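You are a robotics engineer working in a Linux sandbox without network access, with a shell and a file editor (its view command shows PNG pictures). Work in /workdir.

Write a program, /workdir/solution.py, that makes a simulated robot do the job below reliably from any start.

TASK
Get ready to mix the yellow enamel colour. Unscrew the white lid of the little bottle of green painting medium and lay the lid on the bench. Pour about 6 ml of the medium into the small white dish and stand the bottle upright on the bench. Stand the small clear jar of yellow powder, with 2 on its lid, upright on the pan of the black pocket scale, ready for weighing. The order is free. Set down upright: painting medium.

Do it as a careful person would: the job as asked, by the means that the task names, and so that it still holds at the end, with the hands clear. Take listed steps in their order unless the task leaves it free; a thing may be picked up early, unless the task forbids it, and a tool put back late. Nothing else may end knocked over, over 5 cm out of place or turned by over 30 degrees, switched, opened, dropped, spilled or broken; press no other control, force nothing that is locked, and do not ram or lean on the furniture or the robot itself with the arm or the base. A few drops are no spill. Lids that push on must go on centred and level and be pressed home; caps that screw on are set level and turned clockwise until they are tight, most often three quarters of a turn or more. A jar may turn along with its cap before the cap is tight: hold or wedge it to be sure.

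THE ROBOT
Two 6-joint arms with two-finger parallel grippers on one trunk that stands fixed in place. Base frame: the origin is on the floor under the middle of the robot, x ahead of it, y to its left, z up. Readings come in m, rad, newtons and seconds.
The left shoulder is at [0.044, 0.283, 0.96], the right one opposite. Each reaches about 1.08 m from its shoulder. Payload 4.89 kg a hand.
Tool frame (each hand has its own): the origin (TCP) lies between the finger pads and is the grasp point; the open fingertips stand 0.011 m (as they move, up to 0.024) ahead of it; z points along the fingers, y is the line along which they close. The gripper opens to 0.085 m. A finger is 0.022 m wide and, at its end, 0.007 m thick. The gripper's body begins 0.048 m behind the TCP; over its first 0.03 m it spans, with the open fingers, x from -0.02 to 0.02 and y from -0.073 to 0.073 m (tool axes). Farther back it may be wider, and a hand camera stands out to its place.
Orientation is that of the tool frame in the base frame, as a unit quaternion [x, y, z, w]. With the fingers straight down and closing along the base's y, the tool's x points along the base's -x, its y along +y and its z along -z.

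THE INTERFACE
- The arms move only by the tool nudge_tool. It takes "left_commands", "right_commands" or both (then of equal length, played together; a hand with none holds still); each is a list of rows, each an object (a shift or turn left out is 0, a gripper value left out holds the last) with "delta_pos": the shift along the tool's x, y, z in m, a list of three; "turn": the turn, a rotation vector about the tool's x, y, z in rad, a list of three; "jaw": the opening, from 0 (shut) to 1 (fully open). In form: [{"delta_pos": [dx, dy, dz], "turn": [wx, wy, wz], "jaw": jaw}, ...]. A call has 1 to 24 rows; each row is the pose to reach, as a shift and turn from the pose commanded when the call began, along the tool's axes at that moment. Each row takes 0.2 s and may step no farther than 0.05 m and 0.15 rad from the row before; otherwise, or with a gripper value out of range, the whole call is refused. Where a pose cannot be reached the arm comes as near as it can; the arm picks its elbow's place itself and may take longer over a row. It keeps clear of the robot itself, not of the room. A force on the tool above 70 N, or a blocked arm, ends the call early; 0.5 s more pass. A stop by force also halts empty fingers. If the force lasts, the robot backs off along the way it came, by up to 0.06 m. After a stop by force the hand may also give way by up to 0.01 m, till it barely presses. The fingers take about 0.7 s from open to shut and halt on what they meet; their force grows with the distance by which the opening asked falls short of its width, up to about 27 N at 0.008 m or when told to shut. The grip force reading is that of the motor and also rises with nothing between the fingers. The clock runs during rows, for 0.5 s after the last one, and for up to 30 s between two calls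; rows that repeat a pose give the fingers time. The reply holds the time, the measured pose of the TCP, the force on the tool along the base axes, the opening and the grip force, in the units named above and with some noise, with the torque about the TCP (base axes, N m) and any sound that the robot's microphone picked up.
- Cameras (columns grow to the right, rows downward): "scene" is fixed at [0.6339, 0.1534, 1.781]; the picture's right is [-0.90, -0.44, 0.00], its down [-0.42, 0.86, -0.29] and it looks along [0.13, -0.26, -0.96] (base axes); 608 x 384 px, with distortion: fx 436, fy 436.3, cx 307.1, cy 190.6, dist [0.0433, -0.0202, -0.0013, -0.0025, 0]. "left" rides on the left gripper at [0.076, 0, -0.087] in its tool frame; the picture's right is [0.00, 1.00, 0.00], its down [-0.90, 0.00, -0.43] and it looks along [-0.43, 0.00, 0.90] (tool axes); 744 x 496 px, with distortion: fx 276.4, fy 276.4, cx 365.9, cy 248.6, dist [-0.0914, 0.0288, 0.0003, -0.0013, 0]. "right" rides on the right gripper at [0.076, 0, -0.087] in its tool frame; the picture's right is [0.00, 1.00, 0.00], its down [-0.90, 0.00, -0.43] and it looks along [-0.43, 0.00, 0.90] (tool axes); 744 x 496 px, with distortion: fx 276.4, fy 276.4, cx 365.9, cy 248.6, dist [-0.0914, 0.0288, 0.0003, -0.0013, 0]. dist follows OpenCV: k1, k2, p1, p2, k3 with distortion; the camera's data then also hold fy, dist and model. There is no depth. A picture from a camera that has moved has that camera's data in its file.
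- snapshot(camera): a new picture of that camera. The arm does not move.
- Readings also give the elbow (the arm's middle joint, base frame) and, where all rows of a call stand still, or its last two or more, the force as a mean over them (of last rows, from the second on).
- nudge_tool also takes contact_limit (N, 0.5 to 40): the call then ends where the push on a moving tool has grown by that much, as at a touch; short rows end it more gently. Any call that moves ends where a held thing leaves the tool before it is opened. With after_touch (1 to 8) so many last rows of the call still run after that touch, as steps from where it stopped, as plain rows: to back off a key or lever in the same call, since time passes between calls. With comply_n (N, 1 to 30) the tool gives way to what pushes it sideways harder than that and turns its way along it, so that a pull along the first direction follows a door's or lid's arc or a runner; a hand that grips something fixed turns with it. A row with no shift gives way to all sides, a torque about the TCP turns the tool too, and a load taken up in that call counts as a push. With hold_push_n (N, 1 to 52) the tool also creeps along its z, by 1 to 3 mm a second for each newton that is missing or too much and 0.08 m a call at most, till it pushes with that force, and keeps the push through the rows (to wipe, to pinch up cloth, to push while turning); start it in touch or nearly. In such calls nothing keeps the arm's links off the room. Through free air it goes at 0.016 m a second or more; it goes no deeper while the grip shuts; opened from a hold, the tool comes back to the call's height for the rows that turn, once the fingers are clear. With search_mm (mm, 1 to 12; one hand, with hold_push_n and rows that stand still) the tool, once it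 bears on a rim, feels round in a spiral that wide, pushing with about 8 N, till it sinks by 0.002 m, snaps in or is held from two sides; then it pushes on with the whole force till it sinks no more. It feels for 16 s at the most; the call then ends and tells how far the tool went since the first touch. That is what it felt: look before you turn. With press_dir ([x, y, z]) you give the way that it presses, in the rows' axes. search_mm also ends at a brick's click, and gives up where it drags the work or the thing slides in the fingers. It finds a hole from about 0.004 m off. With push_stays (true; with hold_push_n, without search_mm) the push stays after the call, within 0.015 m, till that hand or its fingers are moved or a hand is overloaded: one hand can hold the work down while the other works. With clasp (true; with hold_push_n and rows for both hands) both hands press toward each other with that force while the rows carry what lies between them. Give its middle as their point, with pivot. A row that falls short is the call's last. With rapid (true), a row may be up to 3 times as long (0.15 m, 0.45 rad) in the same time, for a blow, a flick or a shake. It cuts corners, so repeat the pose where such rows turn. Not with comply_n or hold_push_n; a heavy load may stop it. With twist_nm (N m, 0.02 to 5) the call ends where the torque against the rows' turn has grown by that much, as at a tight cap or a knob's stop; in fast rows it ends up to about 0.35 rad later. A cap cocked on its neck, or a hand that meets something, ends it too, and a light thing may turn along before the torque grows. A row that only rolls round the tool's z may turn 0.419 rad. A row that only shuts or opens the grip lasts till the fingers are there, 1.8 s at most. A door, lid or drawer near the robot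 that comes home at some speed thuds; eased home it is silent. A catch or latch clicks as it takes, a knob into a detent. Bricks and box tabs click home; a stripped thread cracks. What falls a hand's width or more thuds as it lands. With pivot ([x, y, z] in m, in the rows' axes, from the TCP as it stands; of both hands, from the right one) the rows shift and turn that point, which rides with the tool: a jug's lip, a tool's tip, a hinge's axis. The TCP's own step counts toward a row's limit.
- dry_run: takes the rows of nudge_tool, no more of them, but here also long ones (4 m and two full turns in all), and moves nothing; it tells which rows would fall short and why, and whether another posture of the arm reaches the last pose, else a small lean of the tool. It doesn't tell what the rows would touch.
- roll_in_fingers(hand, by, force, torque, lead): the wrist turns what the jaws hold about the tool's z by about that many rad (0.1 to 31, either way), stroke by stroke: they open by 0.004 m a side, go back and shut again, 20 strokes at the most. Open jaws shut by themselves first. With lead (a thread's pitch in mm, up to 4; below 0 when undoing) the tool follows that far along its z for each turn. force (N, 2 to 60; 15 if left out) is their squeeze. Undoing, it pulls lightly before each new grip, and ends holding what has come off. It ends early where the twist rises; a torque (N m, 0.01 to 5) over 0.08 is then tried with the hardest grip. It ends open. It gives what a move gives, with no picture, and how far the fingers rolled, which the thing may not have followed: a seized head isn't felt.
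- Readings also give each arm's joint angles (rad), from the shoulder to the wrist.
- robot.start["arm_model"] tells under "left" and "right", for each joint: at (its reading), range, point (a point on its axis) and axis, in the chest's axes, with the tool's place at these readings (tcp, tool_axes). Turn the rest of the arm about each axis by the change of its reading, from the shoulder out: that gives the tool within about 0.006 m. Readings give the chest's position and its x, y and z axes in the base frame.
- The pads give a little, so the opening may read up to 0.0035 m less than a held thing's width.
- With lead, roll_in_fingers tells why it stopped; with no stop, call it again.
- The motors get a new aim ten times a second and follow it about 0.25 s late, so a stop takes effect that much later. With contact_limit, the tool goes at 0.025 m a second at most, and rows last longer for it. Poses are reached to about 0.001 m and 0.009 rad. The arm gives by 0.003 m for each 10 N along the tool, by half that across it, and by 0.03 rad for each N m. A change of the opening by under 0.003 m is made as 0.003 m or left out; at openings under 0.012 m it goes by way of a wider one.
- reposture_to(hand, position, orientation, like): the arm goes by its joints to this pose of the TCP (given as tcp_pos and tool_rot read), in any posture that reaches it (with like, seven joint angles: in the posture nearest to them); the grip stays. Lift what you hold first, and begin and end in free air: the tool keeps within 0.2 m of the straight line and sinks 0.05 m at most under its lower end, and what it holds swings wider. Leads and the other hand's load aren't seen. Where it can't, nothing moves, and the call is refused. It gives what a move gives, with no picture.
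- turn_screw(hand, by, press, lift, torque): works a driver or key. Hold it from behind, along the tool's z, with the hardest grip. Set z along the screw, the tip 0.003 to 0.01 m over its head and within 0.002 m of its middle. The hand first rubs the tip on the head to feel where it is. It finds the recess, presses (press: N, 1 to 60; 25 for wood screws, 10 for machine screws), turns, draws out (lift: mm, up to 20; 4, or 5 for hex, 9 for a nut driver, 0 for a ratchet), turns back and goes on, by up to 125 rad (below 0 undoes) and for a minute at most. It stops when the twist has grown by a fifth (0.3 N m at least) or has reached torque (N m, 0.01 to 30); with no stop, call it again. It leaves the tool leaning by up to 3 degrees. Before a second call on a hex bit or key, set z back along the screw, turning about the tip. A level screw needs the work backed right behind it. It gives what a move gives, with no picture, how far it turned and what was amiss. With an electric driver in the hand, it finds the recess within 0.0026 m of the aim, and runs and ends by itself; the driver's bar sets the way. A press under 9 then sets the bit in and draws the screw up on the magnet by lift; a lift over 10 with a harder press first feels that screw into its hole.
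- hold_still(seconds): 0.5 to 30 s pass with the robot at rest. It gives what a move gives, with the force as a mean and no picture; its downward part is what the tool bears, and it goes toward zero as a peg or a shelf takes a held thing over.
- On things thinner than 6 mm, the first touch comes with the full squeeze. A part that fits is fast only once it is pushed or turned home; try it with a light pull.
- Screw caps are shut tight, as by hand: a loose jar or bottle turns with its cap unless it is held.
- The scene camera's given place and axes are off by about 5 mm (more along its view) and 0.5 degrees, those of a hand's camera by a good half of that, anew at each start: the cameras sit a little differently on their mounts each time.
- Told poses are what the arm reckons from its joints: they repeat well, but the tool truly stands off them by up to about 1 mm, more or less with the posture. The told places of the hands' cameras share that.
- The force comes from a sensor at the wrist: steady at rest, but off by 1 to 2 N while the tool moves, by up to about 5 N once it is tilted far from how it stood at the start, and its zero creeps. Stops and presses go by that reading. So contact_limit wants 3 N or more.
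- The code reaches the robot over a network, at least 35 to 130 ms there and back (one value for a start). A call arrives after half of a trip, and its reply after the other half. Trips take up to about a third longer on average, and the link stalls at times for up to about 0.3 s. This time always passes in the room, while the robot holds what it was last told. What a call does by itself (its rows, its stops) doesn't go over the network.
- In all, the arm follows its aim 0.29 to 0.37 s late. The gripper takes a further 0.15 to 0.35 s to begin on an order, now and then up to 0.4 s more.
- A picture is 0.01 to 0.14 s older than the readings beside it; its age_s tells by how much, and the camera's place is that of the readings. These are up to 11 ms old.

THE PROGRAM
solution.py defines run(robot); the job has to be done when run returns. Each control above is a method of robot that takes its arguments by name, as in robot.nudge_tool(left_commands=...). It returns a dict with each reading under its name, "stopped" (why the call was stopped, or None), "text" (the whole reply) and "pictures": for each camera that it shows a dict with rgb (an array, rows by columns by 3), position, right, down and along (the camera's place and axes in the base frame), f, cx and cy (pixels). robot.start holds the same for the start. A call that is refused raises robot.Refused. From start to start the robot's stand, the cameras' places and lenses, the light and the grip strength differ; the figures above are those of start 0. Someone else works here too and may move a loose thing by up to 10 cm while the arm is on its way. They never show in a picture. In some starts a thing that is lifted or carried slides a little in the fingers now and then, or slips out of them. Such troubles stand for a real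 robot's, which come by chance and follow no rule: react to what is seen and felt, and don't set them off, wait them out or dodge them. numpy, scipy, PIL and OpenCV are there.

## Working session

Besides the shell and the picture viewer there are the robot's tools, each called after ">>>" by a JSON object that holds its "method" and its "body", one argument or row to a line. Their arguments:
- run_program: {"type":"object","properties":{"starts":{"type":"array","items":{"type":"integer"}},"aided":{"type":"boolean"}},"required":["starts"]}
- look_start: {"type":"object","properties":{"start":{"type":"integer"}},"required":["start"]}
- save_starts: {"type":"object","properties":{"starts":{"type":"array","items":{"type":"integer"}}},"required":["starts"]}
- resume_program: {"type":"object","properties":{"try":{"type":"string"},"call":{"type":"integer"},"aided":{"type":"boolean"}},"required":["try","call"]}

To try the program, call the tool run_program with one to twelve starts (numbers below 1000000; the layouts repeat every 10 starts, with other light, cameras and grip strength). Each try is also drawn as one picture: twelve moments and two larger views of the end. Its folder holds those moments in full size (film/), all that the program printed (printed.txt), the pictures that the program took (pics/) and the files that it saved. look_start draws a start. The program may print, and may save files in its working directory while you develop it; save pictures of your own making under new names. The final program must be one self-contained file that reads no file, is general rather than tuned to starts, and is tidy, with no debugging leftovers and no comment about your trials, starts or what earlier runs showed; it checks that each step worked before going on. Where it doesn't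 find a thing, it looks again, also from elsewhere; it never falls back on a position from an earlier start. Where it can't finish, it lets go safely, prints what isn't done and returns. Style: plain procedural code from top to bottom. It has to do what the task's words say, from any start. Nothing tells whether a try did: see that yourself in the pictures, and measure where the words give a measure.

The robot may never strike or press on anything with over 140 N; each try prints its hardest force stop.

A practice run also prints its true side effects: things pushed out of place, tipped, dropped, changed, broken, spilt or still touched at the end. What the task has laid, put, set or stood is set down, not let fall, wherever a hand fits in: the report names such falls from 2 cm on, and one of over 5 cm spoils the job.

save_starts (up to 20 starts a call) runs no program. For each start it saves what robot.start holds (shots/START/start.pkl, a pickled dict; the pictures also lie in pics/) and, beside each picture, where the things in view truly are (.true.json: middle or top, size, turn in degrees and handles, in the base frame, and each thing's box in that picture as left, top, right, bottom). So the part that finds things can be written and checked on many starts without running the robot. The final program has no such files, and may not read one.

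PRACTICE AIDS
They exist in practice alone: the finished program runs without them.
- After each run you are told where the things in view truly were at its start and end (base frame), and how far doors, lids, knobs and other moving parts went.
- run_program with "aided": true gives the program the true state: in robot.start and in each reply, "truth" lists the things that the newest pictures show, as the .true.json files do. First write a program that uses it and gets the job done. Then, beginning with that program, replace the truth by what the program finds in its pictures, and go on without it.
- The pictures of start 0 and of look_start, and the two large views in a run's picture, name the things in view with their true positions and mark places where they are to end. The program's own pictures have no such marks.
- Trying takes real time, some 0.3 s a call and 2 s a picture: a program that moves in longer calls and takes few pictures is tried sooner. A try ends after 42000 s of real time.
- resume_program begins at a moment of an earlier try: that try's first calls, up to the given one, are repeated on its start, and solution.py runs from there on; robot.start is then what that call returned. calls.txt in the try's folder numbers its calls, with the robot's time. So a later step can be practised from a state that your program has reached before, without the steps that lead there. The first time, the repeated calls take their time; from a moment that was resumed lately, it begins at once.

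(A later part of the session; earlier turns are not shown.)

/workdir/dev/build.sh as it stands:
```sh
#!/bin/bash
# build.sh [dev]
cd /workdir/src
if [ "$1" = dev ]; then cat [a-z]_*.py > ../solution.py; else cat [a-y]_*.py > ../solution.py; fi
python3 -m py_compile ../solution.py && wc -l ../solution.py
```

```bash
cd /workdir; cat src/d_find.py src/e_plan.py
```

```text
def plane_of(pictures, middle, reach, cell):
    """A square of places round a middle, and a function that averages a cue over its top views."""
    span = np.arange(-round(reach / cell), round(reach / cell) + 1) * cell
    places = middle + np.dstack(np.meshgrid(span, span, [0], indexing="ij"))

    def gather(height, cue):
        total, count = 0, 0
        for picture in pictures:
            view, shows = top_view(picture, places[0, 0] + height * UP, places.shape[:2], cell)
            total, count = total + cue(view) * shows, count + shows
        return (total / np.maximum(count, max(1, len(pictures) / 4))).astype(np.float32)

    return places, gather


def rim_match(gather, height, radius, cell):
    """How much of a bright disc's edge shows round each place, up to 1."""
    def slopes(view):
        slope = np.array(np.gradient(cv2.GaussianBlur(brightness(view), (0, 0), 0.0008 / cell), cell))
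        return slope / (np.hypot(*slope) + 25)

    span = np.arange(-round(radius / cell) - 3, round(radius / cell) + 4) * cell
    outward = np.array(np.meshgrid(span, span, indexing="ij"))
    ring = np.exp(-((np.hypot(*outward) - radius) / (0.7 * cell)) ** 2)
    return -sum(cv2.filter2D(slope, -1, way * ring / ring.sum() / radius)
                for slope, way in zip(gather(height, slopes), outward))


def colourless(view):
    return (np.ptp(view, axis=2) < 0.2 * view.max(2)) & (view.min(2) > 0.6)


def green(view):
    return greenness(view) > 0.15


def match_bottle(gather, cell):
    medium = disc_mean(gather(0.005, green), BORE_RADIUS, cell)
    white = disc_mean(gather(LID_TOP, colourless), 0.8 * LID_RADIUS, cell)
    return rim_match(gather, LID_TOP, LID_RADIUS, cell) * (medium > 0.15) * (white > 0.7)


def blob_match(mask, radius, cell):
    """How well a mask fills a disc round each place and ends there, up to 1."""
    return 2 * disc_mean(mask, radius, cell) - 4 * disc_mean(mask, 2 * radius, cell)


def match_open_bottle(gather, cell):
    return blob_match(gather(BOTTLE_FLOOR, green) * gather(WORLD["level"] - 0.002, green), BORE_RADIUS, cell)


def match_lid(gather, cell):
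    white = disc_mean(gather(LID_HEIGHT, colourless), 0.8 * LID_RADIUS, cell)
    return rim_match(gather, LID_HEIGHT, LID_RADIUS, cell) * (white > 0.9)


def match_dish(gather, cell):
    unlike = gather(DISH_HEIGHT, lambda view: ~colourless(view) & (greenness(view) < 0.1))
    return rim_match(gather, DISH_HEIGHT, DISH_RADIUS, cell) * (disc_mean(unlike, 0.8 * DISH_RADIUS, cell) < 0.3)


def match_jar(gather, cell):
    yellow = gather(POWDER_MIDDLE, lambda view: yellowness(cv2.GaussianBlur(view, (0, 0), 0.001 / cell)) > 0.12)
    return blob_match(cv2.morphologyEx(yellow, cv2.MORPH_CLOSE, disc(POWDER_RADIUS, cell)), POWDER_RADIUS, cell)


def match_pan(gather, cell):
    """The scale is a dark slab on lighter ground, with its pale green display beside the pan."""
    dark = gather(SCALE_HEIGHT, lambda view: np.clip((0.8 - view.max(2)) / 0.25, 0, 1))
    pale = 0.4 + gather(SCALE_HEIGHT, lambda view: ((greenness(view) > 0.03) & (view.min(2) > 0.6)) - 0.4)
    span = np.arange(-round(0.115 / cell), round(0.115 / cell) + 1) * cell
    best = 0
    for way in AROUND:
        along, across = span[:, None] * way[0] + span * way[1], span * way[0] - span[:, None] * way[1]
        beyond = np.maximum(abs(along - PAN_OFFSET) - SCALE_LENGTH / 2, abs(across) - SCALE_WIDTH / 2)
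        frame, ground, display = (cv2.filter2D(image, -1, part / part.sum()) for image, part in (
            (dark, abs(beyond + 0.003) < 0.003), (dark, abs(beyond - 0.007) < 0.005),
            (pale, (abs(along - 0.066) < 0.006) & (abs(across) < 0.018))))
        best = np.maximum(best, (frame - ground) * np.clip(2 * display, 0.55, 1))
    return best


# How each thing is matched, the score that finds it, and the score that confirms it where it is partly hidden.
MATCHES = {"bottle": (match_bottle, 0.55, 0.5), "open bottle": (match_open_bottle, 0.45, 0.3),
           "lid": (match_lid, 0.55, 0.45), "jar": (match_jar, 0.35, 0.25),
           "dish": (match_dish, 0.6, 0.36), "pan": (match_pan, 0.45, 0.16)}


def best_match(name, pictures, middle, reach, cell):
    """The score and the place of the best match of a thing within reach of a middle."""
    places, gather = plane_of(pictures, middle, reach + 2.2 * SIZES[name][0], cell)
    possible = apart(places, middle) <= reach
    if name in ("open bottle", "lid"):
        possible &= apart(places, PLACES["dish"]) > DISH_RADIUS
    scores = np.where(possible, MATCHES[name][0](gather, cell), -1)
    return scores.max(), places.reshape(-1, 3)[scores.argmax()]


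def spot(name, pictures, middle, reach):
    """Whether the pictures show a thing within reach of a middle. Notes its place if they show it well."""
    score, place = best_match(name, pictures, middle, reach + 0.003, 0.002)
    if name != "pan":
        score, place = best_match(name, pictures, place, 0.005, 0.0005)
    _, sure, faint = MATCHES[name]
    if score >= sure and apart(place, middle) < reach:
        PLACES[name] = place
        return True
    return score >= faint and name in PLACES and apart(place, PLACES[name]) < 0.25 * SIZES[name][0]


def still_there(name, picture):
    return spot(name, [picture], PLACES[name], 0.6 * SIZES[name][0])


def green_edge(picture, lines):
    """The index along a bundle of lines at which the medium's green ends; None if there's none."""
    excess = picture["rgb"][..., 1] - picture["rgb"][..., ::2].max(2)
    profiles = np.nan_to_num(sample(picture, excess, lines)).clip(0, 0.45)
    if np.median(profiles.max(1)) < 0.15:
        return None
    return int(np.median(ndimage.gaussian_filter1d(profiles, 6, order=1).argmin(1)))


def far_side(picture, place):
    """A fan of level unit vectors that lead from a place away from the camera."""
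    away = place - picture["place"]
    return toward(math.atan2(away[1], away[0]) + np.linspace(-0.45, 0.45, 15))[:, None]


def fill_level(picture, place):
    """How high the medium in the open, upright bottle stands over a place; less than 0 if none shows."""
    heights = np.arange(-0.02, BOTTLE_HEIGHT, 0.0001)
    far_wall = place + BORE_RADIUS * far_side(picture, place) + heights[:, None] * UP
    return heights[green_edge(dict(picture, clear=True), far_wall) or 0]


def gauge(picture):
    """Whether the open bottle is still there. Notes just where, by the near edge of the medium, and how full it is."""
    noted = WORLD["level"]
    WORLD["level"] = fill_level(picture, PLACES["open bottle"])
    if not still_there("open bottle", picture):
        WORLD["level"] = noted
        return False
    place = PLACES["open bottle"]
    radii, away = np.arange(0.006, 0.019, 0.0001), far_side(picture, place)
    edge = green_edge(picture, place + BOTTLE_FLOOR * UP - radii[:, None] * away)
    if edge is not None:
        PLACES["open bottle"] = place + (BORE_RADIUS - radii[edge]) * away.mean((0, 1))
    WORLD["level"] = fill_level(picture, PLACES["open bottle"])
    return True


def pool_volume(picture):
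    """The volume of medium in the dish, from how far it stands up the flaring wall."""
    radii = np.arange(0.004, DISH_RADIUS - 0.002, 0.0001)
    depths = np.maximum(radii - DISH_FLOOR_RADIUS, 0) / DISH_FLARE
    edge = green_edge(picture, PLACES["dish"] + radii[:, None] * AROUND[:, None] + (DISH_FLOOR + depths[:, None]) * UP)
    if edge is None:
        return 0.0
    return 1e6 * math.pi / 3 / DISH_FLARE * max(radii[edge] ** 3 - DISH_FLOOR_RADIUS ** 3, 0)


# ---------------------------------------------------------------- planning

def arm_shape(hand, joints):
    """The TCP, the tool's axes, and each joint's point and axis, in the base frame."""
    model = NOW["arm_model"][hand]
    turn, shift = np.array(NOW["chest axes"]).T, np.array(NOW["chest position"])
    points, axes = [], []
    for point, axis, angle in zip(model["point"], model["axis"], joints - model["at"]):
        points.append(turn @ point + shift)
        axes.append(turn @ axis)
        step = turned(axes[-1] * angle)
        turn, shift = step @ turn, step @ (shift - points[-1]) + points[-1]
    return turn @ model["tcp"] + shift, turn @ np.array(model["tool_axes"]).T, np.array(points), np.array(axes)


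def reachable(hand, position, axes, bend=0.2):
    """Whether the arm gets to a pose with its elbow bent and its forearm well over the bench."""
    model = NOW["arm_model"][hand]
    joints = np.array(model["at"], float)
    whole_turn = turn_between(DOWN, axes)
    for step in range(1, 45):
        tcp, tool, points, hinges = arm_shape(hand, joints)
        aim = DOWN @ turned(whole_turn * min(step / 10, 1))
        miss = np.concatenate([position - tcp, 0.3 * tool @ turn_between(tool, aim)])
        if step >= 10 and np.linalg.norm(miss) < 0.0005:
            low, high = np.array(model["range"]).T
            return bool(np.all(abs(joints - (low + high) / 2) <= 0.49 * (high - low)) and joints[3] > bend
                        and abs(math.sin(joints[5])) > 0.25 and points[4, 2] > WORLD["bench"] + 0.12)
        levers = np.vstack([np.cross(hinges, tcp - points).T, 0.3 * hinges.T])
        change = levers.T @ np.linalg.solve(levers @ levers.T + 1e-4 * np.eye(6), miss)
        joints += change / max(1, abs(change).max() / 0.3)
        joints[3] = max(joints[3], 0.15)
    return False


def box_points(low, high):
    spans = [np.linspace(a, b, math.ceil((b - a) / 0.007) + 1) for a, b in zip(low, high)]
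    points = np.array(list(itertools.product(*spans)))
    return points[((points == low) | (points == high)).any(1)]


def hand_points(width):
    """Points on the gripper and its camera at an opening, in the tool frame."""
    pad, tip = width / 2, fingertip(width)
    half = np.vstack([box_points((-0.011, pad, tip - 0.02), (0.011, pad + 0.008, tip)),
                      box_points((-0.013, pad, tip - 0.04), (0.013, pad + 0.02, tip - 0.02)),
                      box_points((-0.018, 0, -0.048), (0.018, pad + 0.032, tip - 0.04)),
                      box_points((-0.02, 0, -0.09), (0.02, pad / 2 + 0.052, -0.048)),
                      box_points((-0.038, 0, -0.15), (0.038, 0.04, -0.09)),
                      box_points((-0.055, 0, -0.12), (-0.038, 0.016, -0.082)),
                      box_points((0.038, 0, -0.12), (0.095, 0.025, -0.078))])
    return np.vstack([half, half * [1, -1, 1]])


def relief(*without):
    """How tall things stand over the bench, a little widened, leaving out those named."""
    tall = WORLD["tall"]
    for name, place in PLACES.items():
        if name not in without:
            radius, height = SIZES[name]
            tall = np.where(apart(WORLD["grid"], place) < radius, place[2] + height - WORLD["bench"], tall)
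    return cv2.dilate(tall, disc(0.006, MAP_CELL))


def under(chart, points):
    """A map's values beneath points."""
    cells = (points - WORLD["grid"][0, 0]) / MAP_CELL
    return ndimage.map_coordinates(chart, [cells[..., 0], cells[..., 1]], order=0, mode="nearest")


def ground(position):
    """The place beneath a position, on the pan or else on the bench."""
    return at_height(position, WORLD["bench"] + PAN_HEIGHT * (apart(position, PLACES["pan"]) < SCALE_WIDTH / 2))


def crowding(tall, points):
    """How deep points come within 4 mm of the things on the bench, summed over the points."""
    tops = under(tall, points)
    return ((tops + WORLD["bench"] + 0.004 - points[..., 2]) * (tops > 0.003)).clip(0).sum()


def overshadowed(tall):
    """Where something stands nearby that is tall enough to be in the gripper's way."""
    return cv2.dilate(tall, disc(0.05, MAP_CELL)) > 0.06


def free_spots(room, near, *without):
    """Places with bare bench all round them and nothing tall nearby, the nearest first."""
    tall = relief(*without)
    bare = WORLD["bare"] & (tall < 0.003) & ~overshadowed(tall)
    roomy = ndimage.distance_transform_edt(np.pad(bare, 1))[1:-1, 1:-1] * MAP_CELL > room
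    spots = WORLD["grid"][::3, ::3][roomy[::3, ::3]]
    return spots[np.argsort(apart(spots, near))]


def top_grip_height(name):
    """The height of the TCP over the foot of a thing held from above."""
    radius, height = SIZES[name]
    return max(height - 0.014, 0.002) + fingertip(2 * radius)


def top_grip(hand, name, place):
    """The tool's axes that leave most room round a thing held from above; None if it's out of reach."""
    position = place + top_grip_height(name) * UP
    if not (reachable(hand, position, DOWN) and reachable(hand, position + 0.07 * UP, DOWN)):
        return None
    tall, points = relief(name), hand_points(2 * SIZES[name][0] + TOP_PLAY)
    turn = min(np.radians(np.arange(-90, 91, 15)), key=lambda turn: 0.001 * abs(turn) + crowding(
        tall, position + points @ tool_axes(math.pi + turn).T))
    return tool_axes(math.pi + turn)


def side_grip(place):
    """How crowded the left hand's best grip round the bottle at a place is, and that grip's heading."""
    tall, points = relief("bottle", "open bottle"), hand_points(SIDE_OPENING)
    options = []
    for swing in np.radians(np.arange(-64, 65, 8)):
        position, axes = side_pose(place, SIDE_HEADING + swing)
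        way_in = [position - back * axes[:, 2] for back in (0, 0.02, 0.04, STAND_OFF)]
        crowded = max(crowding(tall, tcp + points @ axes.T) for tcp in way_in)
        options.append((crowded + 0.02 * abs(swing), crowded, SIDE_HEADING + swing, way_in, axes))
    if reachable("right", place + 0.11 * UP, DOWN):
        for _, crowded, heading, way_in, axes in sorted(options, key=lambda option: option[0]):
            if reachable("left", way_in[0], axes) and reachable("left", way_in[-1], axes):
                return crowded, heading
    return math.inf, None


def side_pose(place, heading):
    axes = tool_axes(heading, SIDE_LEAN)
    return place + 0.02 * UP - 0.014 * axes[:, 2], axes


def cheapest_way(toll, start, goal, step):
    """Places a step apart on the way from one to another that pays least toll, both included."""
    cells = np.arange(toll.size).reshape(toll.shape)
    neighbours = ((cells[:-1], cells[1:], 1), (cells[:, :-1], cells[:, 1:], 1),
                  (cells[:-1, :-1], cells[1:, 1:], math.sqrt(2)), (cells[:-1, 1:], cells[1:, :-1], math.sqrt(2)))
    links = sum(coo_matrix((length * toll.take(a).ravel(), (a.ravel(), b.ravel())), (toll.size, toll.size))
                for a, b, length in neighbours)
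    first, last = under(cells, np.array([start, goal]))
    _, onward = csgraph.dijkstra(links, directed=False, indices=last, return_predecessors=True)
    way = [first]
    while way[-1] != last:
        way.append(onward[way[-1]])
    places = ndimage.gaussian_filter1d(WORLD["grid"].reshape(-1, 3)[way], 3, axis=0, mode="nearest")
    places = np.vstack([start, places, goal]) * LEVEL
    gone = np.concatenate([[0], np.cumsum(apart(places[1:], places[:-1]))])
    marks = np.linspace(0, gone[-1], math.ceil(gone[-1] / step) + 2)
    return np.column_stack([np.interp(marks, gone, column) for column in places.T])


def route(name, foot, start, goal, step, turn):
    """Poses that carry a thing, whose foot is given in the tool frame, from a pose to above another.

    The way keeps over bare bench where it can, and rises only as high as is needed to clear things.
    """
    radius, tall, bare = SIZES[name][0], relief(name), WORLD["bare"]
    toll = 1 + 2 * ~bare + 300 * tall + 5 * overshadowed(tall) + 100 * ~bare.any(1)[:, None]
    places = cheapest_way(cv2.blur(cv2.dilate(toll, disc(radius, MAP_CELL)), (7, 7)),
                          start[0] + start[1] @ foot, goal[0] + goal[1] @ foot, step)
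    turns = [between(start[1], goal[1], share) for share in np.linspace(0, 1, len(places))]
    underside = foot + (np.vstack([radius * AROUND, radius / 2 * AROUND]) - (CARRY_GAP - HAND_GAP) * UP) @ goal[1]
    body = np.vstack([hand_points(2 * radius), underside])
    heights = [(under(tall, place + (body - foot) @ axes.T) - body @ axes[2]).max()
               for place, axes in zip(places, turns)]
    heights = np.maximum(WORLD["bench"] + HAND_GAP + ndimage.maximum_filter1d(heights, 5), goal[0][2] + HAND_GAP / 2)
    way = [(at_height(place - axes @ foot, height), axes) for place, axes, height in zip(places, turns, heights)]
    return path([start, way[0]] + way, 1.2 * step, turn)


def tilt_for(level, head):
    """The tilt at which medium that fills the upright bottle to a level stands by a head over the lip."""
    across = np.linspace(-BORE_RADIUS, BORE_RADIUS, 101)
    chords = np.sqrt(np.maximum(BORE_RADIUS ** 2 - across ** 2, 0))
    tilts = np.radians(np.arange(0, 86, 0.5))
    surfaces = BOTTLE_HEIGHT + head / np.cos(tilts) - (BORE_RADIUS - across[:, None]) * np.tan(tilts)
    levels = np.average(surfaces.clip(BOTTLE_FLOOR, BOTTLE_HEIGHT), axis=0, weights=chords)
    return np.interp(-level, -levels, tilts)


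def heading_of(axes):
    return math.atan2(axes[1, 2], axes[0, 2])


def pour_poses(tall, grip, plan, ready, tilts):
    """The left hand's poses that tilt the bottle over the dish, and the height of its lip in each.

    The grip is the bottle's foot in the tool frame, and the tool's axes when the bottle is upright.
    The plan is the heading of the tilt, and those of the hand at the outset and from the ready tilt
    on. Up to that tilt the bottle leans over from beside the dish; then its lip stays low over it.
    """
    (foot, upright), (heading, outset, facing) = grip, plan
    lip = BOTTLE_HEIGHT * UP + BOTTLE_RADIUS * toward(heading)
    wall = (BOTTLE_RADIUS * AROUND[::2, None] + np.linspace(0, BOTTLE_HEIGHT, 51)[:, None] * UP).reshape(-1, 3)
    hand = hand_points(2 * BOTTLE_RADIUS) - foot
    poses, heights = [], []
    for tilt in tilts:
        axes = turned((np.interp(tilt, [ready / 3, ready], [outset, facing]) - heading_of(upright)) * UP) @ upright
        short = POUR_SHORT + BOTTLE_HEIGHT * max(math.sin(ready) - math.sin(tilt), 0)
        aim = PLACES["dish"] - short * toward(heading)
        tip = turned(tilt * np.cross(UP, toward(heading)))
        points = aim + (np.vstack([wall, hand @ axes.T]) - lip) @ tip.T
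        tops = np.where(apart(points, PLACES["dish"]) < DISH_RADIUS + 0.0035, DISH_HEIGHT, POUR_GAP)
        heights.append((WORLD["bench"] + np.maximum(under(tall, points), tops) + POUR_GAP - points[:, 2]).max())
        poses.append((aim - tip @ (axes @ foot + lip), tip @ axes))
    heights = np.maximum.accumulate(heights[::-1])[::-1]
    return [(position + height * UP, axes) for (position, axes), height in zip(poses, heights)], heights


def plan_pour(tall, grip, ready, steepest):
    """Of the pours within reach, the plan of that with the lowest lip; None if there is none."""
    own = heading_of(grip[1])
    options = []
    for heading in own + np.radians(np.arange(-60, 61, 10)):
        outsets = (outset for outset in own + np.radians(sorted(range(-50, 51, 2), key=abs)) if reachable(
            "left", *pour_poses(tall, grip, (heading, outset, outset), ready, [0])[0][0], bend=0.5))
        for outset in itertools.islice(outsets, 1):
            for spin in np.radians(np.arange(-36, 37, 6)):
                plan = (heading, outset, heading + spin)
                poses, heights = pour_poses(tall, grip, plan, ready, [0, ready / 2, ready, steepest])
                cost = heights @ [0.1, 0, 0.3, 0.6] + 0.003 * abs(heading + spin - outset) + 0.006 * abs(spin)
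                options.append((cost, plan, poses))
    return next((plan for _, plan, poses in sorted(options, key=lambda option: option[0])
                 if all(reachable("left", *one, bend=0.5) for one in poses[1:])), None)
```

```bash
cd /workdir; cat src/f_move.py
```

```text
# ---------------------------------------------------------------- moving

def follow(robot, hand, poses, **options):
    """Takes a hand through poses. True if nothing stopped it and it got there."""
    for first in range(0, len(poses), 24):
        here, axes = pose(hand)
        batch = poses[first:first + 24]
        rows = [{"delta_pos": ((position - here) @ axes).tolist(), "turn": turn_between(axes, aim).tolist()}
                for position, aim in batch]
        stopped = note(robot.nudge_tool(**{hand + "_commands": rows}, **options))["stopped"]
        if stopped or np.linalg.norm(pose(hand)[0] - batch[-1][0]) > 0.012:
            return False
    return True


def move(robot, hand, position, axes=None, step=0.035, turn=0.12, **options):
    goal = (position, pose(hand)[1] if axes is None else axes)
    return follow(robot, hand, line(pose(hand), goal, step, turn), **options)


def travel(robot, hand, position, axes):
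    """Takes an empty hand up, across above the things on the bench, and down to a pose."""
    here, present = pose(hand)
    safe = WORLD["bench"] + 0.125
    corners = [(here, present), (at_height(here, max(here[2], safe)), present),
               (at_height(position, max(position[2], safe)), axes), (position, axes)]
    if not follow(robot, hand, path(corners)):
        raise RuntimeError(f"the {hand} arm was stopped on its way")


def rest_position(hand):
    return np.array([0.46, 0.4 * SIDE[hand], WORLD["bench"] + 0.3])


def park(robot, hand):
    if np.linalg.norm(pose(hand)[0] - rest_position(hand)) > 0.02:
        travel(robot, hand, rest_position(hand), DOWN)


def set_opening(robot, hand, width):
    note(robot.nudge_tool(**{hand + "_commands": [{"jaw": width / FULL_OPENING}]}))


def holds(hand, radius):
    return abs(opening(hand) - 2 * radius) < 0.004 and NOW[hand + "_finger_force"] > 5


def withdraw(robot, hand, width):
    """Opens a hand and draws it back along its fingers."""
    set_opening(robot, hand, width)
    position, axes = pose(hand)
    move(robot, hand, position - STAND_OFF * axes[:, 2], step=0.015)


def lower(robot, hand, height, radius):
    """Lowers a held thing till it bears, which should be with the TCP at a height. True if it does."""
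    here = pose(hand)[0]
    if here[2] > height + 0.016:
        move(robot, hand, at_height(here, height + 0.016), step=0.004, contact_limit=4)
    touch = math.inf
    for _ in range(4):
        if not holds(hand, radius) or move(robot, hand, at_height(here, height - 0.008), step=0.001, contact_limit=3):
            return False
        before, touch = touch, pose(hand)[0][2]
        if touch < height + 0.0015 or before - touch < 0.0015:
            return holds(hand, radius)
    return False
```

```bash
cd /workdir; cat src/g_task.py
```

```text
# ---------------------------------------------------------------- looking round

def look_round(robot, hand, shift):
    """Uncorrected pictures of the bench from several sides, after which the hand rests."""
    pictures = []
    for x, y, height, heading, lean in LOOKOUTS:
        position = np.array([x, y * SIDE[hand], WORLD["bench"] + height]) + shift
        axes = tool_axes(SIDE[hand] * math.radians(heading), math.radians(lean))
        if reachable(hand, position, axes):
            travel(robot, hand, position, axes)
            pictures.append(snapshot(robot, hand))
    park(robot, hand)
    return pictures


def calibrate_hands(robot):
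    """Finds the errors of the hands' cameras and, roughly, the bench. Gives the pictures taken."""
    first = [develop(shot, camera) for camera, shot in robot.start["pictures"].items()]
    shared = [crossing(first[i], here, first[j], there)[0] for i, here, j, there in match_views(first, 1.3)]
    rough = np.vstack(shared)[:, 2]
    WORLD["bench"] = max(rough, key=lambda height: np.exp(-((rough - height) / 0.03) ** 2).sum())
    pictures, heights = [], []
    park(robot, "left")
    for hand in ("right", "left"):
        views = look_round(robot, hand, np.zeros(3))
        WORLD[hand + " mount"], points = calibrate(views)
        colours = np.vstack([view["rgb"][view["clear"]][::20] for view in views])
        colours = colours[colours.mean(1) > np.percentile(colours.mean(1), 40)]
        WORLD[hand + " cast"] = np.median(colours / colours[:, 1:2], 0)
        pictures += [correct(view, hand) for view in views]
        heights.extend(points[:, 2])
    WORLD["bench"] = np.percentile(heights, 15)
    return pictures


def survey(robot):
    """Finds the bench and the things of the job, and maps the rest."""
    pictures = calibrate_hands(robot)
    middle = np.array([0.75, 0.0, WORLD["bench"]])
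    # The views agree best on the round rims when the bench is taken at its true height.
    rims = {name: best_match(name, pictures, middle, 0.5, 0.002)[1] for name in ("bottle", "dish")}
    middle[2] += max(np.arange(-0.006, 0.0061, 0.0005), key=lambda rise: sum(
        best_match(name, pictures, place + rise * UP, 0.004, 0.0005)[0] for name, place in rims.items()))
    WORLD["bench"] = middle[2]
    WORLD["grid"] = np.dstack(np.meshgrid(np.arange(0.42, 1.08, MAP_CELL), np.arange(-0.54, 0.54, MAP_CELL),
                                          [WORLD["bench"]], indexing="ij"))
    missing = [name for name in ("pan", "jar", "bottle", "dish") if not spot(name, pictures, middle, 0.5)]
    for shift in ([0.03, 0.04, 0], [-0.04, -0.04, 0]):
        if missing:
            rounds = [[correct(view, hand) for view in look_round(robot, hand, shift)] for hand in SIDE]
            missing = [name for name in missing if not any(spot(name, views, middle, 0.5) for views in rounds)]
            pictures = rounds[0] + rounds[1]
    if missing:
        raise RuntimeError("nowhere to be seen: " + ", ".join(missing))
    map_bench(pictures)


def viewpoints(hand, place):
    """Poses from which a hand's camera sees a place from different sides."""
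    home = rest_position(hand) * [0, 1, 0] - place
    for swing, lean in ((0, -0.15), (1.1, 0), (-1.1, 0), (0, 0.3), (0.5, -0.6), (-0.5, -0.6), (0, -0.8)):
        axes = tool_axes(math.atan2(home[1], home[0]) + swing, lean)
        position = place - 0.125 / math.cos(lean) * axes[:, 2] - 0.02 * axes[:, 0] * LEVEL
        if reachable(hand, position, axes):
            yield position, axes


def search(robot, hand, name):
    """Looks for a thing where it was, then all round that place from one side after another. True if it is seen."""
    pictures = []
    for position, axes in viewpoints(hand, PLACES[name]):
        travel(robot, hand, position, axes)
        pictures.append(look(robot, hand))
        if still_there(name, pictures[-1]):
            return True
        if len(pictures) > 1 and spot(name, pictures[-3:], at_height(PLACES[name], WORLD["bench"]), 0.18):
            if name != "pan":
                spot(name, pictures[-3:], ground(PLACES[name]), 0.02)
            return True
    return False


def find(robot, hand, name):
    if not search(robot, hand, name):
        raise RuntimeError(f"the {name} is nowhere to be seen")


def hands_for(name):
    """The hand on a thing's side, and the other one."""
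    return ("left", "right") if PLACES[name][1] > 0 else ("right", "left")


def look_over(robot):
    """Looks for each thing again, since one may have been moved into another's way. Gives the names of those seen."""
    seen = set()
    for name in sorted(PLACES, key=lambda name: PLACES[name][1]):
        near, far = hands_for(name)
        park(robot, far)
        if search(robot, near, name):
            seen.add(name)
    for hand in SIDE:
        park(robot, hand)
    return seen


# ---------------------------------------------------------------- carrying from above

def take_from_above(robot, hand, name):
    """One try at closing a hand round a thing from above. True if it then holds it."""
    radius = SIZES[name][0]
    find(robot, hand, name)
    axes = top_grip(hand, name, PLACES[name])
    if axes is None:
        return False
    set_opening(robot, hand, 2 * radius + TOP_PLAY)
    travel(robot, hand, PLACES[name] + (top_grip_height(name) + 0.04) * UP, axes)
    if not still_there(name, look(robot, hand)):
        return False
    position = PLACES[name] + top_grip_height(name) * UP
    if follow(robot, hand, path([pose(hand), (position + 0.025 * UP, axes), (position, axes)]), contact_limit=6):
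        set_opening(robot, hand, 0)
    if holds(hand, radius):
        return True
    withdraw(robot, hand, 2 * radius + TOP_PLAY)
    return False


def carry_over(robot, hand, name, goal):
    """Carries a thing held from above to just over a place. True if it gets there."""
    foot, axes = top_grip_height(name) * UP, top_grip(hand, name, goal)
    if axes is None:
        raise RuntimeError(f"the place for the {name} is out of reach")
    return holds(hand, SIZES[name][0]) and follow(robot, hand, route(name, foot, pose(hand), (goal + foot, axes),
                                                                     0.015, 0.1))


def set_down(robot, hand, name, goal):
    """Lowers a thing held from above and lets go. True if it was still held when it came to bear at the goal."""
    radius = SIZES[name][0]
    arrived = apart(pose(hand)[0], goal) < 0.02
    PLACES[name] = ground(pose(hand)[0])
    borne = holds(hand, radius) and lower(robot, hand, PLACES[name][2] + top_grip_height(name), radius)
    if not holds(hand, radius):
        move(robot, hand, pose(hand)[0] + 0.03 * UP)
    withdraw(robot, hand, 2 * radius + TOP_PLAY)
    return arrived and borne


def shift_thing(robot, hand, name, places):
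    """One try at moving a thing to the first of some places."""
    goal = next(places, None)
    if goal is None:
        raise RuntimeError(f"there is no room for the {name}")
    if take_from_above(robot, hand, name):
        carry_over(robot, hand, name, goal)
        set_down(robot, hand, name, goal)


# ---------------------------------------------------------------- the jar

def jar_onto_pan(robot):
    """Stands the jar on the pan, handing it over by way of the bench where one arm can't do both."""
    for _ in range(10):
        if not {"jar", "pan"} <= look_over(robot):
            raise RuntimeError("the jar or the scale is nowhere to be seen")
        if apart(PLACES["jar"], PLACES["pan"]) < 0.018:
            return
        near, far = hands_for("pan")
        if top_grip(near, "jar", PLACES["jar"]) is None:
            shift_thing(robot, far, "jar", (place for place in free_spots(0.03, PLACES["jar"] * [1, 0, 1], "jar")
                                            if all(top_grip(hand, "jar", place) is not None for hand in SIDE)))
        elif take_from_above(robot, near, "jar"):
            if carry_over(robot, near, "jar", ground(PLACES["pan"])):
                if not still_there("pan", look(robot, near)):
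                    find(robot, near, "pan")
                if np.linalg.norm(pose(near)[0] - PLACES["pan"]) > 0.1 or apart(pose(near)[0], PLACES["pan"]) > 0.01:
                    carry_over(robot, near, "jar", ground(PLACES["pan"]))
            set_down(robot, near, "jar", ground(PLACES["pan"]))
    raise RuntimeError("the jar could not be brought there")


# ---------------------------------------------------------------- the bottle and its lid

def take_bottle(robot, name):
    """Closes the left hand round the bottle from the side, first moving it where it stands hemmed in."""
    park(robot, "right")
    for _ in range(8):
        find(robot, "left", name)
        crowded, heading = side_grip(PLACES[name])
        if crowded > 0.1:
            shift_thing(robot, "left", name, (place for place in free_spots(0.025, PLACES[name], name)[:600:3]
                                              if side_grip(place)[0] < 0.02
                                              and top_grip("left", name, place) is not None))
            continue
        position, axes = side_pose(PLACES[name], heading)
        set_opening(robot, "left", SIDE_OPENING)
        travel(robot, "left", position - STAND_OFF * axes[:, 2], axes)
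        picture = look(robot, "left")
        if not (gauge(picture) if name == "open bottle" else still_there(name, picture)):
            continue
        position, axes = side_pose(PLACES[name], heading)
        move(robot, "left", position - 0.045 * axes[:, 2], axes)
        if move(robot, "left", position, axes, contact_limit=6):
            set_opening(robot, "left", 0)
            if holds("left", BOTTLE_RADIUS):
                return heading
        withdraw(robot, "left", SIDE_OPENING)
    raise RuntimeError("the bottle could not be gripped")


def hover_over_bottle(robot, heading):
    """Brings the open right hand over the bottle from the side that the left hand leaves free."""
    set_opening(robot, "right", 2 * LID_RADIUS + TOP_PLAY)
    travel(robot, "right", PLACES["bottle"] + 0.11 * UP + 0.08 * toward(heading), tool_axes(heading))
    move(robot, "right", PLACES["bottle"] + 0.105 * UP)


def unscrew(robot, heading):
    """Turns the lid off stroke by stroke with the right hand, till a light pull lifts it, and takes it aside."""
    steady = pose("left")
    over = PLACES["bottle"] + (LID_TOP + 0.013) * UP
    for stroke in range(30):
        move(robot, "right", over, tool_axes(heading - 0.5), step=0.01)
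        set_opening(robot, "right", 0)
        if not (holds("right", LID_RADIUS) and holds("left", BOTTLE_RADIUS)):
            raise RuntimeError("the lid could not be gripped")
        over = over + LID_PITCH / (2 * math.pi) * (stroke < 10) * UP
        move(robot, "right", over, tool_axes(heading + 0.5))
        if stroke >= 4:
            free = move(robot, "right", over + 0.01 * UP, step=0.0007, contact_limit=5)
            if free or not holds("right", LID_RADIUS):
                move(robot, "right", over + 0.018 * UP)
                move(robot, "right", over + 0.018 * UP + 0.03 * toward(heading), step=0.015)
                return
        set_opening(robot, "right", 2 * LID_RADIUS + 0.008)
        if np.linalg.norm(pose("left")[0] - steady[0]) > 0.001:
            move(robot, "left", *steady)
    raise RuntimeError("the lid does not come off")


def open_bottle(robot):
    """Unscrews the lid and lays it on the bench while the left hand holds the bottle."""
    heading = take_bottle(robot, "bottle")
    lane = PLACES["bottle"] + np.linspace(0, 1, 10)[:, None] * (PLACES["dish"] - PLACES["bottle"])
    aside = next((place for place in free_spots(0.026, PLACES["bottle"])
                  if (place - PLACES["bottle"]) @ toward(heading) > 0.08 and apart(lane, place).min() > 0.085
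                  and top_grip("right", "lid", place) is not None), None)
    if aside is None:
        raise RuntimeError("there is no room for the lid")
    for _ in range(6):
        if "lid" not in PLACES:
            hover_over_bottle(robot, heading)
            unscrew(robot, heading)
        elif not take_from_above(robot, "right", "lid"):
            continue
        carry_over(robot, "right", "lid", aside)
        laid = set_down(robot, "right", "lid", aside)
        if not laid:
            hover_over_bottle(robot, heading)
            if still_there("bottle", look(robot, "right")):
                del PLACES["lid"]
                continue
        find(robot, "right", "lid")
        if laid or (PLACES["lid"] - PLACES["bottle"]) @ toward(heading) < 0.05:
            withdraw(robot, "left", SIDE_OPENING)
            return
    raise RuntimeError("the lid could not be laid down")


# ---------------------------------------------------------------- pouring

def carry_bottle(robot, foot, goal):
    """Carries the upright bottle to above a pose of the left hand. True if it gets there."""
    return holds("left", BOTTLE_RADIUS) and follow(robot, "left", route("open bottle", foot, pose("left"), goal,
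                                                                        0.01, 0.06))


def tip_bottle(robot, tall, grip, plan, ready, steepest):
    """Leans the bottle till the medium is near its lip and, if the dish is still there, pours. True if it does.

    It tips briskly, so that the stream doesn't dribble down the glass, and it ends upright.
    """
    def tilted(tilts):
        return pour_poses(tall, grip, plan, ready, tilts)[0]

    poses = tilted(np.append(np.linspace(0, ready, 11)[1:],
                             np.minimum(ready + 0.43 * np.arange(1, POUR_ROWS + 1), steepest)))
    leaning, tipping = [pose("left")] + poses[:-POUR_ROWS], poses[-POUR_ROWS:]
    righting = tilted(np.linspace(ready, steepest, 4))[-2::-1]
    aim = PLACES["dish"]
    leant = follow(robot, "left", path(leaning, 0.015, 0.14))
    aimed = (leant and still_there("dish", look(robot, "left")) and apart(PLACES["dish"], aim) < 0.006
             and holds("left", BOTTLE_RADIUS))
    if aimed:
        follow(robot, "left", tipping + righting, rapid=True)
    follow(robot, "left", path([pose("left")] + (leaning[::-1] if leant else leaning[:1]), 0.015, 0.14))
    return aimed


def slide(picture, foot):
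    """How far the upright bottle has slid down in the fingers: its medium seems to stand that much lower."""
    position, axes = pose("left")
    return np.clip(WORLD["level"] - fill_level(picture, position + axes @ foot), 0, 0.035)


def stand_bottle(robot, foot, upright):
    """Stands the bottle back where it stood, lets go and sees that it stands."""
    foot = foot - slide(look(robot, "left"), foot) * UP @ upright
    standing = PLACES["open bottle"] - upright @ foot
    carry_bottle(robot, foot, (standing, upright))
    if holds("left", BOTTLE_RADIUS):
        lower(robot, "left", standing[2], BOTTLE_RADIUS)
    PLACES["open bottle"] = ground(pose("left")[0] + pose("left")[1] @ foot)
    withdraw(robot, "left", SIDE_OPENING)
    if not gauge(look(robot, "left")):
        find(robot, "left", "open bottle")
    park(robot, "left")


def fetch_dish(robot):
    """Brings the dish within the left arm's reach with the right hand."""
    shift_thing(robot, "right", "dish", (place for place in free_spots(0.036, PLACES["dish"], "dish")
                                         if reachable("left", place + 0.04 * UP, tool_axes(SIDE_HEADING))))


def pour_once(robot, wanted):
    """Pours down to a level and stands the bottle back. False if it came to no pouring."""
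    position, upright = pose("left")
    foot = (PLACES["open bottle"] - position) @ upright
    tall = relief("open bottle", "dish")
    ready, steepest = tilt_for(WORLD["level"] + 0.0012, 0), tilt_for(wanted, POUR_HEAD)
    plan = plan_pour(tall, (foot, upright), ready, steepest)
    poured = False
    if plan and carry_bottle(robot, foot, pour_poses(tall, (foot, upright), plan, ready, [0, ready])[0][0]):
        slid = slide(look(robot, "left"), foot)
        if slid < 0.01:
            poured = tip_bottle(robot, tall, (foot - slid * UP @ upright, upright), plan, ready, steepest)
    if poured:
        WORLD["level"] = wanted
    stand_bottle(robot, foot, upright)
    if plan is None:
        fetch_dish(robot)
    return poured


def measure_pool(robot):
    """The volume in the dish, as the median of what the right hand's camera shows from three sides."""
    find(robot, "right", "dish")
    volumes = []
    for position, axes in itertools.islice(viewpoints("right", PLACES["dish"]), 3):
        travel(robot, "right", position, axes)
        picture = look(robot, "right")
        still_there("dish", picture)
        volumes.append(pool_volume(picture))
    park(robot, "right")
    return float(np.median(volumes))


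def pour_dose(robot):
    """Pours the dose, measures it both in the bottle and in the dish, and tops it up if it is short."""
    if "lid" not in PLACES:
        raise RuntimeError("the bottle is still shut")
    PLACES["open bottle"] = PLACES.pop("bottle")
    WORLD["level"] = 0.7 * BOTTLE_HEIGHT
    find(robot, "right", "dish")
    take_bottle(robot, "open bottle")
    full = WORLD["level"]
    wanted = full - DOSE / ML_PER_METRE
    if wanted < 0:
        raise RuntimeError("too little medium shows in the bottle")
    for _ in range(6):
        poured = pour_once(robot, wanted)
        gone, pool = (full - WORLD["level"]) * ML_PER_METRE, measure_pool(robot)
        short = DOSE - (gone + pool) / 2
        if short < -2 * DOSE_SLACK or gone - pool > DOSE / 2:
            break
        if short < DOSE_SLACK:
            return
        if poured:
            wanted -= (short - DOSE_SLACK) / ML_PER_METRE
        take_bottle(robot, "open bottle")
    raise RuntimeError(f"the dish holds about {pool:.1f} ml")


# ---------------------------------------------------------------- the job

def let_go(robot, hand):
    """Sets down whatever a hand holds and takes the hand clear."""
    position, axes = pose(hand)
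    if NOW[hand + "_finger_force"] > 5 and opening(hand) > 0.005:
        if position[2] > WORLD["bench"] + 0.1:
            for place in free_spots(0.03, position)[:1]:
                travel(robot, hand, place + 0.1 * UP, axes)
        move(robot, hand, at_height(pose(hand)[0], WORLD["bench"] + 0.02), step=0.002, contact_limit=3)
    if pose(hand)[0][2] < WORLD["bench"] + 0.1:
        withdraw(robot, hand, min(opening(hand) + TOP_PLAY, FULL_OPENING))
    park(robot, hand)


def attempt(robot, what, step, *details):
    """Runs a step, and says what is left undone if it fails."""
    try:
        step(robot, *details)
    except (RuntimeError, robot.Refused) as trouble:
        print(f"Not done: {what} ({trouble}).")
        return False
    return True


def run(robot):
    for store in (NOW, WORLD, PLACES):
        store.clear()
    note(robot.start)
    if not attempt(robot, "the whole job", survey):
        return
    for what, step in (("standing the jar of yellow powder on the scale", jar_onto_pan),
                       ("unscrewing the lid and laying it on the bench", open_bottle),
                       ("pouring the medium and standing the bottle on the bench", pour_dose)):
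        if not attempt(robot, what, step):
            for hand in ("right", "left"):
                attempt(robot, f"taking the {hand} hand clear", let_go, hand)
```

```bash
cd /workdir; dev/build.sh; awk 'length>120{print FILENAME": "FNR": "length}' solution.py; python3 - <<'E'
import ast,re
src=open('solution.py').read()
t=ast.parse(src)
names=[]
for n in t.body:
    if isinstance(n,ast.FunctionDef): names.append(n.name)
    elif isinstance(n,ast.Assign):
        for x in ast.walk(n.targets[0]):
            if isinstance(x,ast.Name): names.append(x.id)
    elif isinstance(n,(ast.Import,ast.ImportFrom)):
        names+= [a.asname or a.name for a in n.names]
loads={x.id for x in ast.walk(t) if isinstance(x,ast.Name) and isinstance(x.ctx,ast.Load)}
print('unused top',[n for n in names if n not in loads])
for f in ast.walk(t):
    if isinstance(f,ast.FunctionDef):
        st={x.id for x in ast.walk(f) if isinstance(x,ast.Name) and isinstance(x.ctx,ast.Store)}|{a.arg for a in f.args.args}
        ld={x.id for x in ast.walk(f) if isinstance(x,ast.Name) and isinstance(x.ctx,ast.Load)}
        u=st-ld-{'_'}
        if u: print(f.name,u)
E
python3 -m pyflakes solution.py 2>&1 | head; cat src/z_dev.py; cat dev/v13.py; cat dev/h.py; ls runs/031_start33 runs/031_start33/pics | head -120
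```

```text
1203 ../solution.py
unused top ['run']
python3.13: No module named pyflakes


# ================= development wrapper =================
import pickle, sys, traceback
_LAST = {}
_note, _snapshot, _run, _follow, _spot = note, snapshot, run, follow, spot
def _where():
    return '>'.join(f.name for f in traceback.extract_stack() if f.name in globals() and f.name not in ('run', 'attempt', 'note', '_where', 'snapshot', 'look', 'follow', 'spot'))
def note(r):
    _note(r)
    if r.get('stopped') and 'as much as was asked' not in r['stopped']: print('  STOP', r.get('t'), _where(), r['stopped'])
    for l in r.get('text', '').splitlines():
        if 'sound' in l or 'heard' in l: print('  SOUND', r.get('t'), l)
    for t in r.get('truth') or []:
        n = t['name']
        if n == 'jar lid' or (n.endswith('bottle lid') and holds('left', BOTTLE_RADIUS) and apart(np.array(t['centre']), PLACES.get('bottle', UP)) < 0.004): continue
        c = np.array(t.get('centre', t.get('top')))
        near = [h for h in SIDE if np.linalg.norm(pose(h)[0] - c) < 0.04 and NOW[h + '_finger_force'] > 5 and 'scale' not in n and 'dish' not in n][:1]
        rel = ((c - pose(near[0])[0]) @ pose(near[0])[1] * 1000) if near else c * 1000
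        o = _LAST.get(n)
        if o is None: _LAST[n] = (near, rel)
        elif o[0] != near or abs(rel - o[1]).max() > 1.9:
            print('  TRUTH', NOW['t'], _where(), '|', n, c, 'tilt', t.get('tilt'), 'yaw', t.get('yaw'), near, rel.round(1) if near else '')
            _LAST[n] = (near, rel)
    return r
_N = []
def snapshot(robot, hand):
    p = _snapshot(robot, hand)
    tag = '-'.join(_where().split('>')[-3:]).replace('_', '')
    pickle.dump({'pic': NOW['pictures'][hand], 'now': {k: v for k, v in NOW.items() if k != 'pictures'}, 'places': dict(PLACES), 'world': {k: v for k, v in WORLD.items() if k not in ('grid', 'bare', 'tall')}}, open(f'snap{len(_N):03d}_{hand}_{tag}.pkl', 'wb'))
    _N.append(1)
    return p
_best = best_match
_SC = [0]
def best_match(*a):
    r = _best(*a); _SC[0] = r; return r
def spot(name, pictures, middle, reach):
    ok = _spot(name, pictures, middle, reach)
    print(NOW['t'], f'#{len(_N) - 1}', name, 'OK' if ok else 'NO', f'{_SC[0][0]:.2f}', _SC[0][1].round(4), len(pictures), round(reach, 3))
    return ok
def _wrap(name, fmt):
    f = globals()[name]
    def g(*a, **k):
        r = f(*a, **k); print(NOW['t'], name, fmt(r, a)); return r
    globals()[name] = g
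_POOL = []
_wrap('fill_level', lambda r, a: f'{r * 1000:.1f}')
_wrap('pool_volume', lambda r, a: (_POOL.append(round(float(r), 2)), f'{r:.2f}')[1])
_wrap('plan_pour', lambda r, a: (np.degrees(r).round(1), np.degrees(a[2:]).round(1)))
_wrap('gauge', lambda r, a: (_POOL.append(f"L{WORLD['level'] * 1000:.1f}"), r, PLACES['open bottle'].round(4), round(WORLD['level'] * 1000, 1))[1:])
_wrap('slide', lambda r, a: (_POOL.append(f'S{r * 1000:.1f}'), f'{r * 1000:.1f}')[1])
_wrap('attempt', lambda r, a: (_POOL.append(r), r)[1])
SIDEVIEW = True
def sideview(robot):
    B = PLACES.get('bottle', PLACES.get('open bottle'))
    set_opening(robot, 'right', 0.085)
    travel(robot, 'right', B + [-0.105, 0, 0.03], tool_axes(math.pi, math.radians(-45))); snapshot(robot, 'right'); park(robot, 'right')
_survey = survey
def survey(robot):
    _survey(robot)
    if SIDEVIEW: sideview(robot)
def run(robot):
    try:
        _run(robot)
        if SIDEVIEW: sideview(robot)
    except Exception:
        print(traceback.format_exc()[-700:]); _POOL.append('CRASH')
    pickle.dump((WORLD, PLACES), open('world.pkl', 'wb'))
    print(chr(10) * 2600, 'END', NOW['t'], _POOL)
exec(open('/workdir/dev/h.py').read())
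R=0.0125
def first_edge(rgb,start,way):
    d=np.linalg.norm(ndimage.gaussian_filter1d(rgb,5,axis=0,order=1),axis=1)/0.00005/1000
    i=start
    while 0<i<len(d)-1 and d[i]<0.13: i+=way
    while 0<i<len(d)-1 and d[i+way]>d[i]: i+=way
    return i
def column(p,B):
    u=(B-p['place'])*LEVEL; u/=np.linalg.norm(u); side=np.cross(UP,u); p=dict(p,clear=True)
    col=lambda P: np.stack([sample(p,p['rgb'][...,k],P).mean(0) for k in range(3)],-1)
    hs=np.arange(-0.006,0.05,0.00005)
    rgb=col((B-R*u)+np.linspace(-0.003,0.003,7)[:,None,None]*side+hs[:,None]*UP)
    top=hs[first_edge(rgb,360,1)]
    ex=rgb[:,1]-rgb[:,::2].max(1); bot=hs[:300][ndimage.gaussian_filter1d(ex,10,order=1)[:300].argmax()]
    ws=np.arange(-0.02,0.02,0.00005); rgb=col(B+np.linspace(0.004,0.008,9)[:,None,None]*UP+ws[:,None]*side)
    e=ndimage.gaussian_filter1d(rgb[:,1]-rgb[:,::2].mean(1),10,order=1)
    return bot*1000,top*1000,(ws[e.argmin()]-ws[e.argmax()])*1000
def levels(r):
    L=[];ims=[]
    for f in files(r,'sideview'):
        p=new(f); B=PLACES.get('bottle',PLACES.get('open bottle'))
        L.append(column(p,B)); ims.append(crop(p,B+0.025*UP,28,42,3,r)[::-1])
    return L,ims
if __name__=='__main__':
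  ims=[]
  for r in runs(sys.argv[1:]):
    L,i=levels(r); ims+=i
    for f in files(r,'right_*measurepool')[-3:]:
        p=new(f); ims.append(ortho(p,PLACES['dish']+0.01*UP,0.06,0.00048,r))
    pools=[round(pool_volume(new(f)),2) for f in files(r,'right_*measurepool')[-3:]]
    txt=open(f'/workdir/runs/{r}/printed.txt').read().splitlines()
    print(r,np.round(L,1).tolist(),'poured',round((L[0][1]-L[-1][1])*math.pi*R*R*1000,2),np.array(pools),[l.split()[-1] for l in txt if 'fill_level' in l][1:],[l.split('array')[-1] for l in txt if 'plan_pour' in l])
  show(ims,5)
# harness: loads src/*.py into this namespace
import glob, pickle, sys, time
for _f in sorted(glob.glob('/workdir/src/[a-y]_*.py')): exec(compile(open(_f).read(), _f, 'exec'))
np.set_printoptions(precision=4, suppress=True, linewidth=170)
OFF={0:[0.1,0,0],1:[0,0,0],2:[0.05,0.05,0]}
def off(s): return np.array(OFF[s%10%3])
def raw(f):
    d=pickle.load(open(f,'rb')); NOW.update(d['now']); hand=f.split('/')[-1].split('_')[1]
    return develop(d['pic'],hand)
def show(ims, cols=None, name='m.png'):
    ims=[np.clip(i if i.ndim==3 else np.dstack([i]*3),0,255).astype(np.uint8)[...,::-1] for i in ims]
    cols=cols or len(ims); h=max(i.shape[0] for i in ims); w=max(i.shape[1] for i in ims)
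    M=np.zeros((-(-len(ims)//cols)*h,cols*w,3),np.uint8)
    for k,i in enumerate(ims): M[k//cols*h:k//cols*h+i.shape[0],k%cols*w:k%cols*w+i.shape[1]]=i
    cv2.imwrite('/workdir/pics/'+name,M)
def mkgrid():
    X,Y=np.meshgrid(np.arange(0.42,1.08,MAP_CELL),np.arange(-0.54,0.54,MAP_CELL),indexing='ij'); WORLD['grid']=np.dstack([X,Y,0*X+0.8]); WORLD['bench']=0.8
FIX=pickle.load(open('/workdir/dev/fix2.pkl','rb'))
def old(s,hand,tag):
    out=[]
    for f in sorted(glob.glob(f'/workdir/runs/008_start{s}/*{hand}_{tag}.pkl')):
        p=remount(raw(f),FIX[s,hand])
        v,ok=top_view(p,np.array([0.6,-0.4,0.8])+off(s),(100,400),0.002)
        p['rgb']=p['rgb']/np.median(v[ok],0); out.append(p)
    return out
cm=lambda a,top=0.1: cv2.applyColorMap(np.clip(a/top*255,0,255).astype(np.uint8),cv2.COLORMAP_TURBO)[...,::-1]
def new(f):
    d=pickle.load(open(f,'rb')); NOW.update(d['now']); hand=f.split('/')[-1].split('_')[1]
    W,P=pickle.load(open(f.rsplit('/',1)[0]+'/world.pkl','rb')); WORLD.update(W); PLACES.clear(); PLACES.update(d['places'])
    return correct(develop(d['pic'],hand),hand)
def files(run,pat): return sorted(glob.glob(f'/workdir/runs/{run}/snap*{pat}*.pkl'))
def runs(args): return [r.split('/')[-1] for a in args for r in sorted(glob.glob(f'/workdir/runs/{a}*' if '_' not in a else f'/workdir/runs/{a}'))]
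def ortho(p,c,half,cell,label=None):
    n=int(2*half/cell); im=np.ascontiguousarray(top_view(p,c-[half,half,0],(n,n),cell)[0]*130)
    if label: cv2.putText(im,label,(2,12),0,0.4,(255,255,0),1)
    return im
def crop(p,c,w,h,z,label=None):
    u,v=project(p,c).astype(int); im=cv2.resize(p['rgb'][max(v-h,0):v+h,max(u-w,0):u+w]*130,None,fx=z,fy=z,interpolation=2)
    if label: cv2.putText(im,label,(2,12),0,0.4,(255,255,0),1)
    return im
runs/031_start33:
calls.txt
film
film.png
pics
printed.txt
snap000_right_survey-calibratehands-lookround.pkl
snap001_right_survey-calibratehands-lookround.pkl
snap002_right_survey-calibratehands-lookround.pkl
snap003_right_survey-calibratehands-lookround.pkl
snap004_right_survey-calibratehands-lookround.pkl
snap005_right_survey-calibratehands-lookround.pkl
snap006_left_survey-calibratehands-lookround.pkl
snap007_left_survey-calibratehands-lookround.pkl
snap008_left_survey-calibratehands-lookround.pkl
snap009_left_survey-calibratehands-lookround.pkl
snap010_left_survey-calibratehands-lookround.pkl
snap011_left_survey-calibratehands-lookround.pkl
snap012_right_survey-sideview.pkl
snap013_right_jarontopan-lookover-search.pkl
snap014_right_jarontopan-lookover-search.pkl
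snap015_left_jarontopan-lookover-search.pkl
snap016_left_jarontopan-lookover-search.pkl
snap017_left_takefromabove-find-search.pkl
snap018_left_jarontopan-shiftthing-takefromabove.pkl
snap019_right_jarontopan-lookover-search.pkl
snap020_right_jarontopan-lookover-search.pkl
snap021_right_jarontopan-lookover-search.pkl
snap022_left_jarontopan-lookover-search.pkl
snap023_right_takefromabove-find-search.pkl
snap024_right_jarontopan-takefromabove.pkl
snap025_right_jarontopan.pkl
snap026_right_jarontopan-lookover-search.pkl
snap027_right_jarontopan-lookover-search.pkl
snap028_right_jarontopan-lookover-search.pkl
snap029_left_jarontopan-lookover-search.pkl
snap030_left_takebottle-find-search.pkl
snap031_left_openbottle-takebottle.pkl
snap032_right_openbottle-find-search.pkl
snap033_right_pourdose-find-search.pkl
snap034_left_takebottle-find-search.pkl
snap035_left_pourdose-takebottle.pkl
snap036_left_pourdose-pouronce.pkl
snap037_left_pourdose-pouronce-tipbottle.pkl
snap038_left_pourdose-pouronce-standbottle.pkl
snap039_left_pourdose-pouronce-standbottle.pkl
snap040_right_measurepool-find-search.pkl
snap041_right_pourdose-measurepool.pkl
snap042_right_pourdose-measurepool.pkl
snap043_right_pourdose-measurepool.pkl
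snap044_right_sideview.pkl
solution.py
world.pkl

runs/031_start33/pics:
000_left.json
000_left.png
000_right.json
000_right.png
000_scene.json
000_scene.png
005_right.json
005_right.png
008_right.json
008_right.png
012_right.json
012_right.png
016_right.json
016_right.png
020_right.json
020_right.png
023_right.json
023_right.png
029_left.json
029_left.png
032_left.json
032_left.png
036_left.json
036_left.png
040_left.json
040_left.png
044_left.json
044_left.png
047_left.json
047_left.png
055_right.json
055_right.png
060_right.json
060_right.png
064_right.json
064_right.png
069_left.json
069_left.png
072_left.json
072_left.png
077_left.json
077_left.png
082_left.json
082_left.png
096_right.json
096_right.png
100_right.json
100_right.png
103_right.json
103_right.png
108_left.json
108_left.png
113_right.json
113_right.png
117_right.json
117_right.png
124_right.json
124_right.png
131_right.json
131_right.png
134_right.json
134_right.png
138_right.json
138_right.png
142_left.json
```

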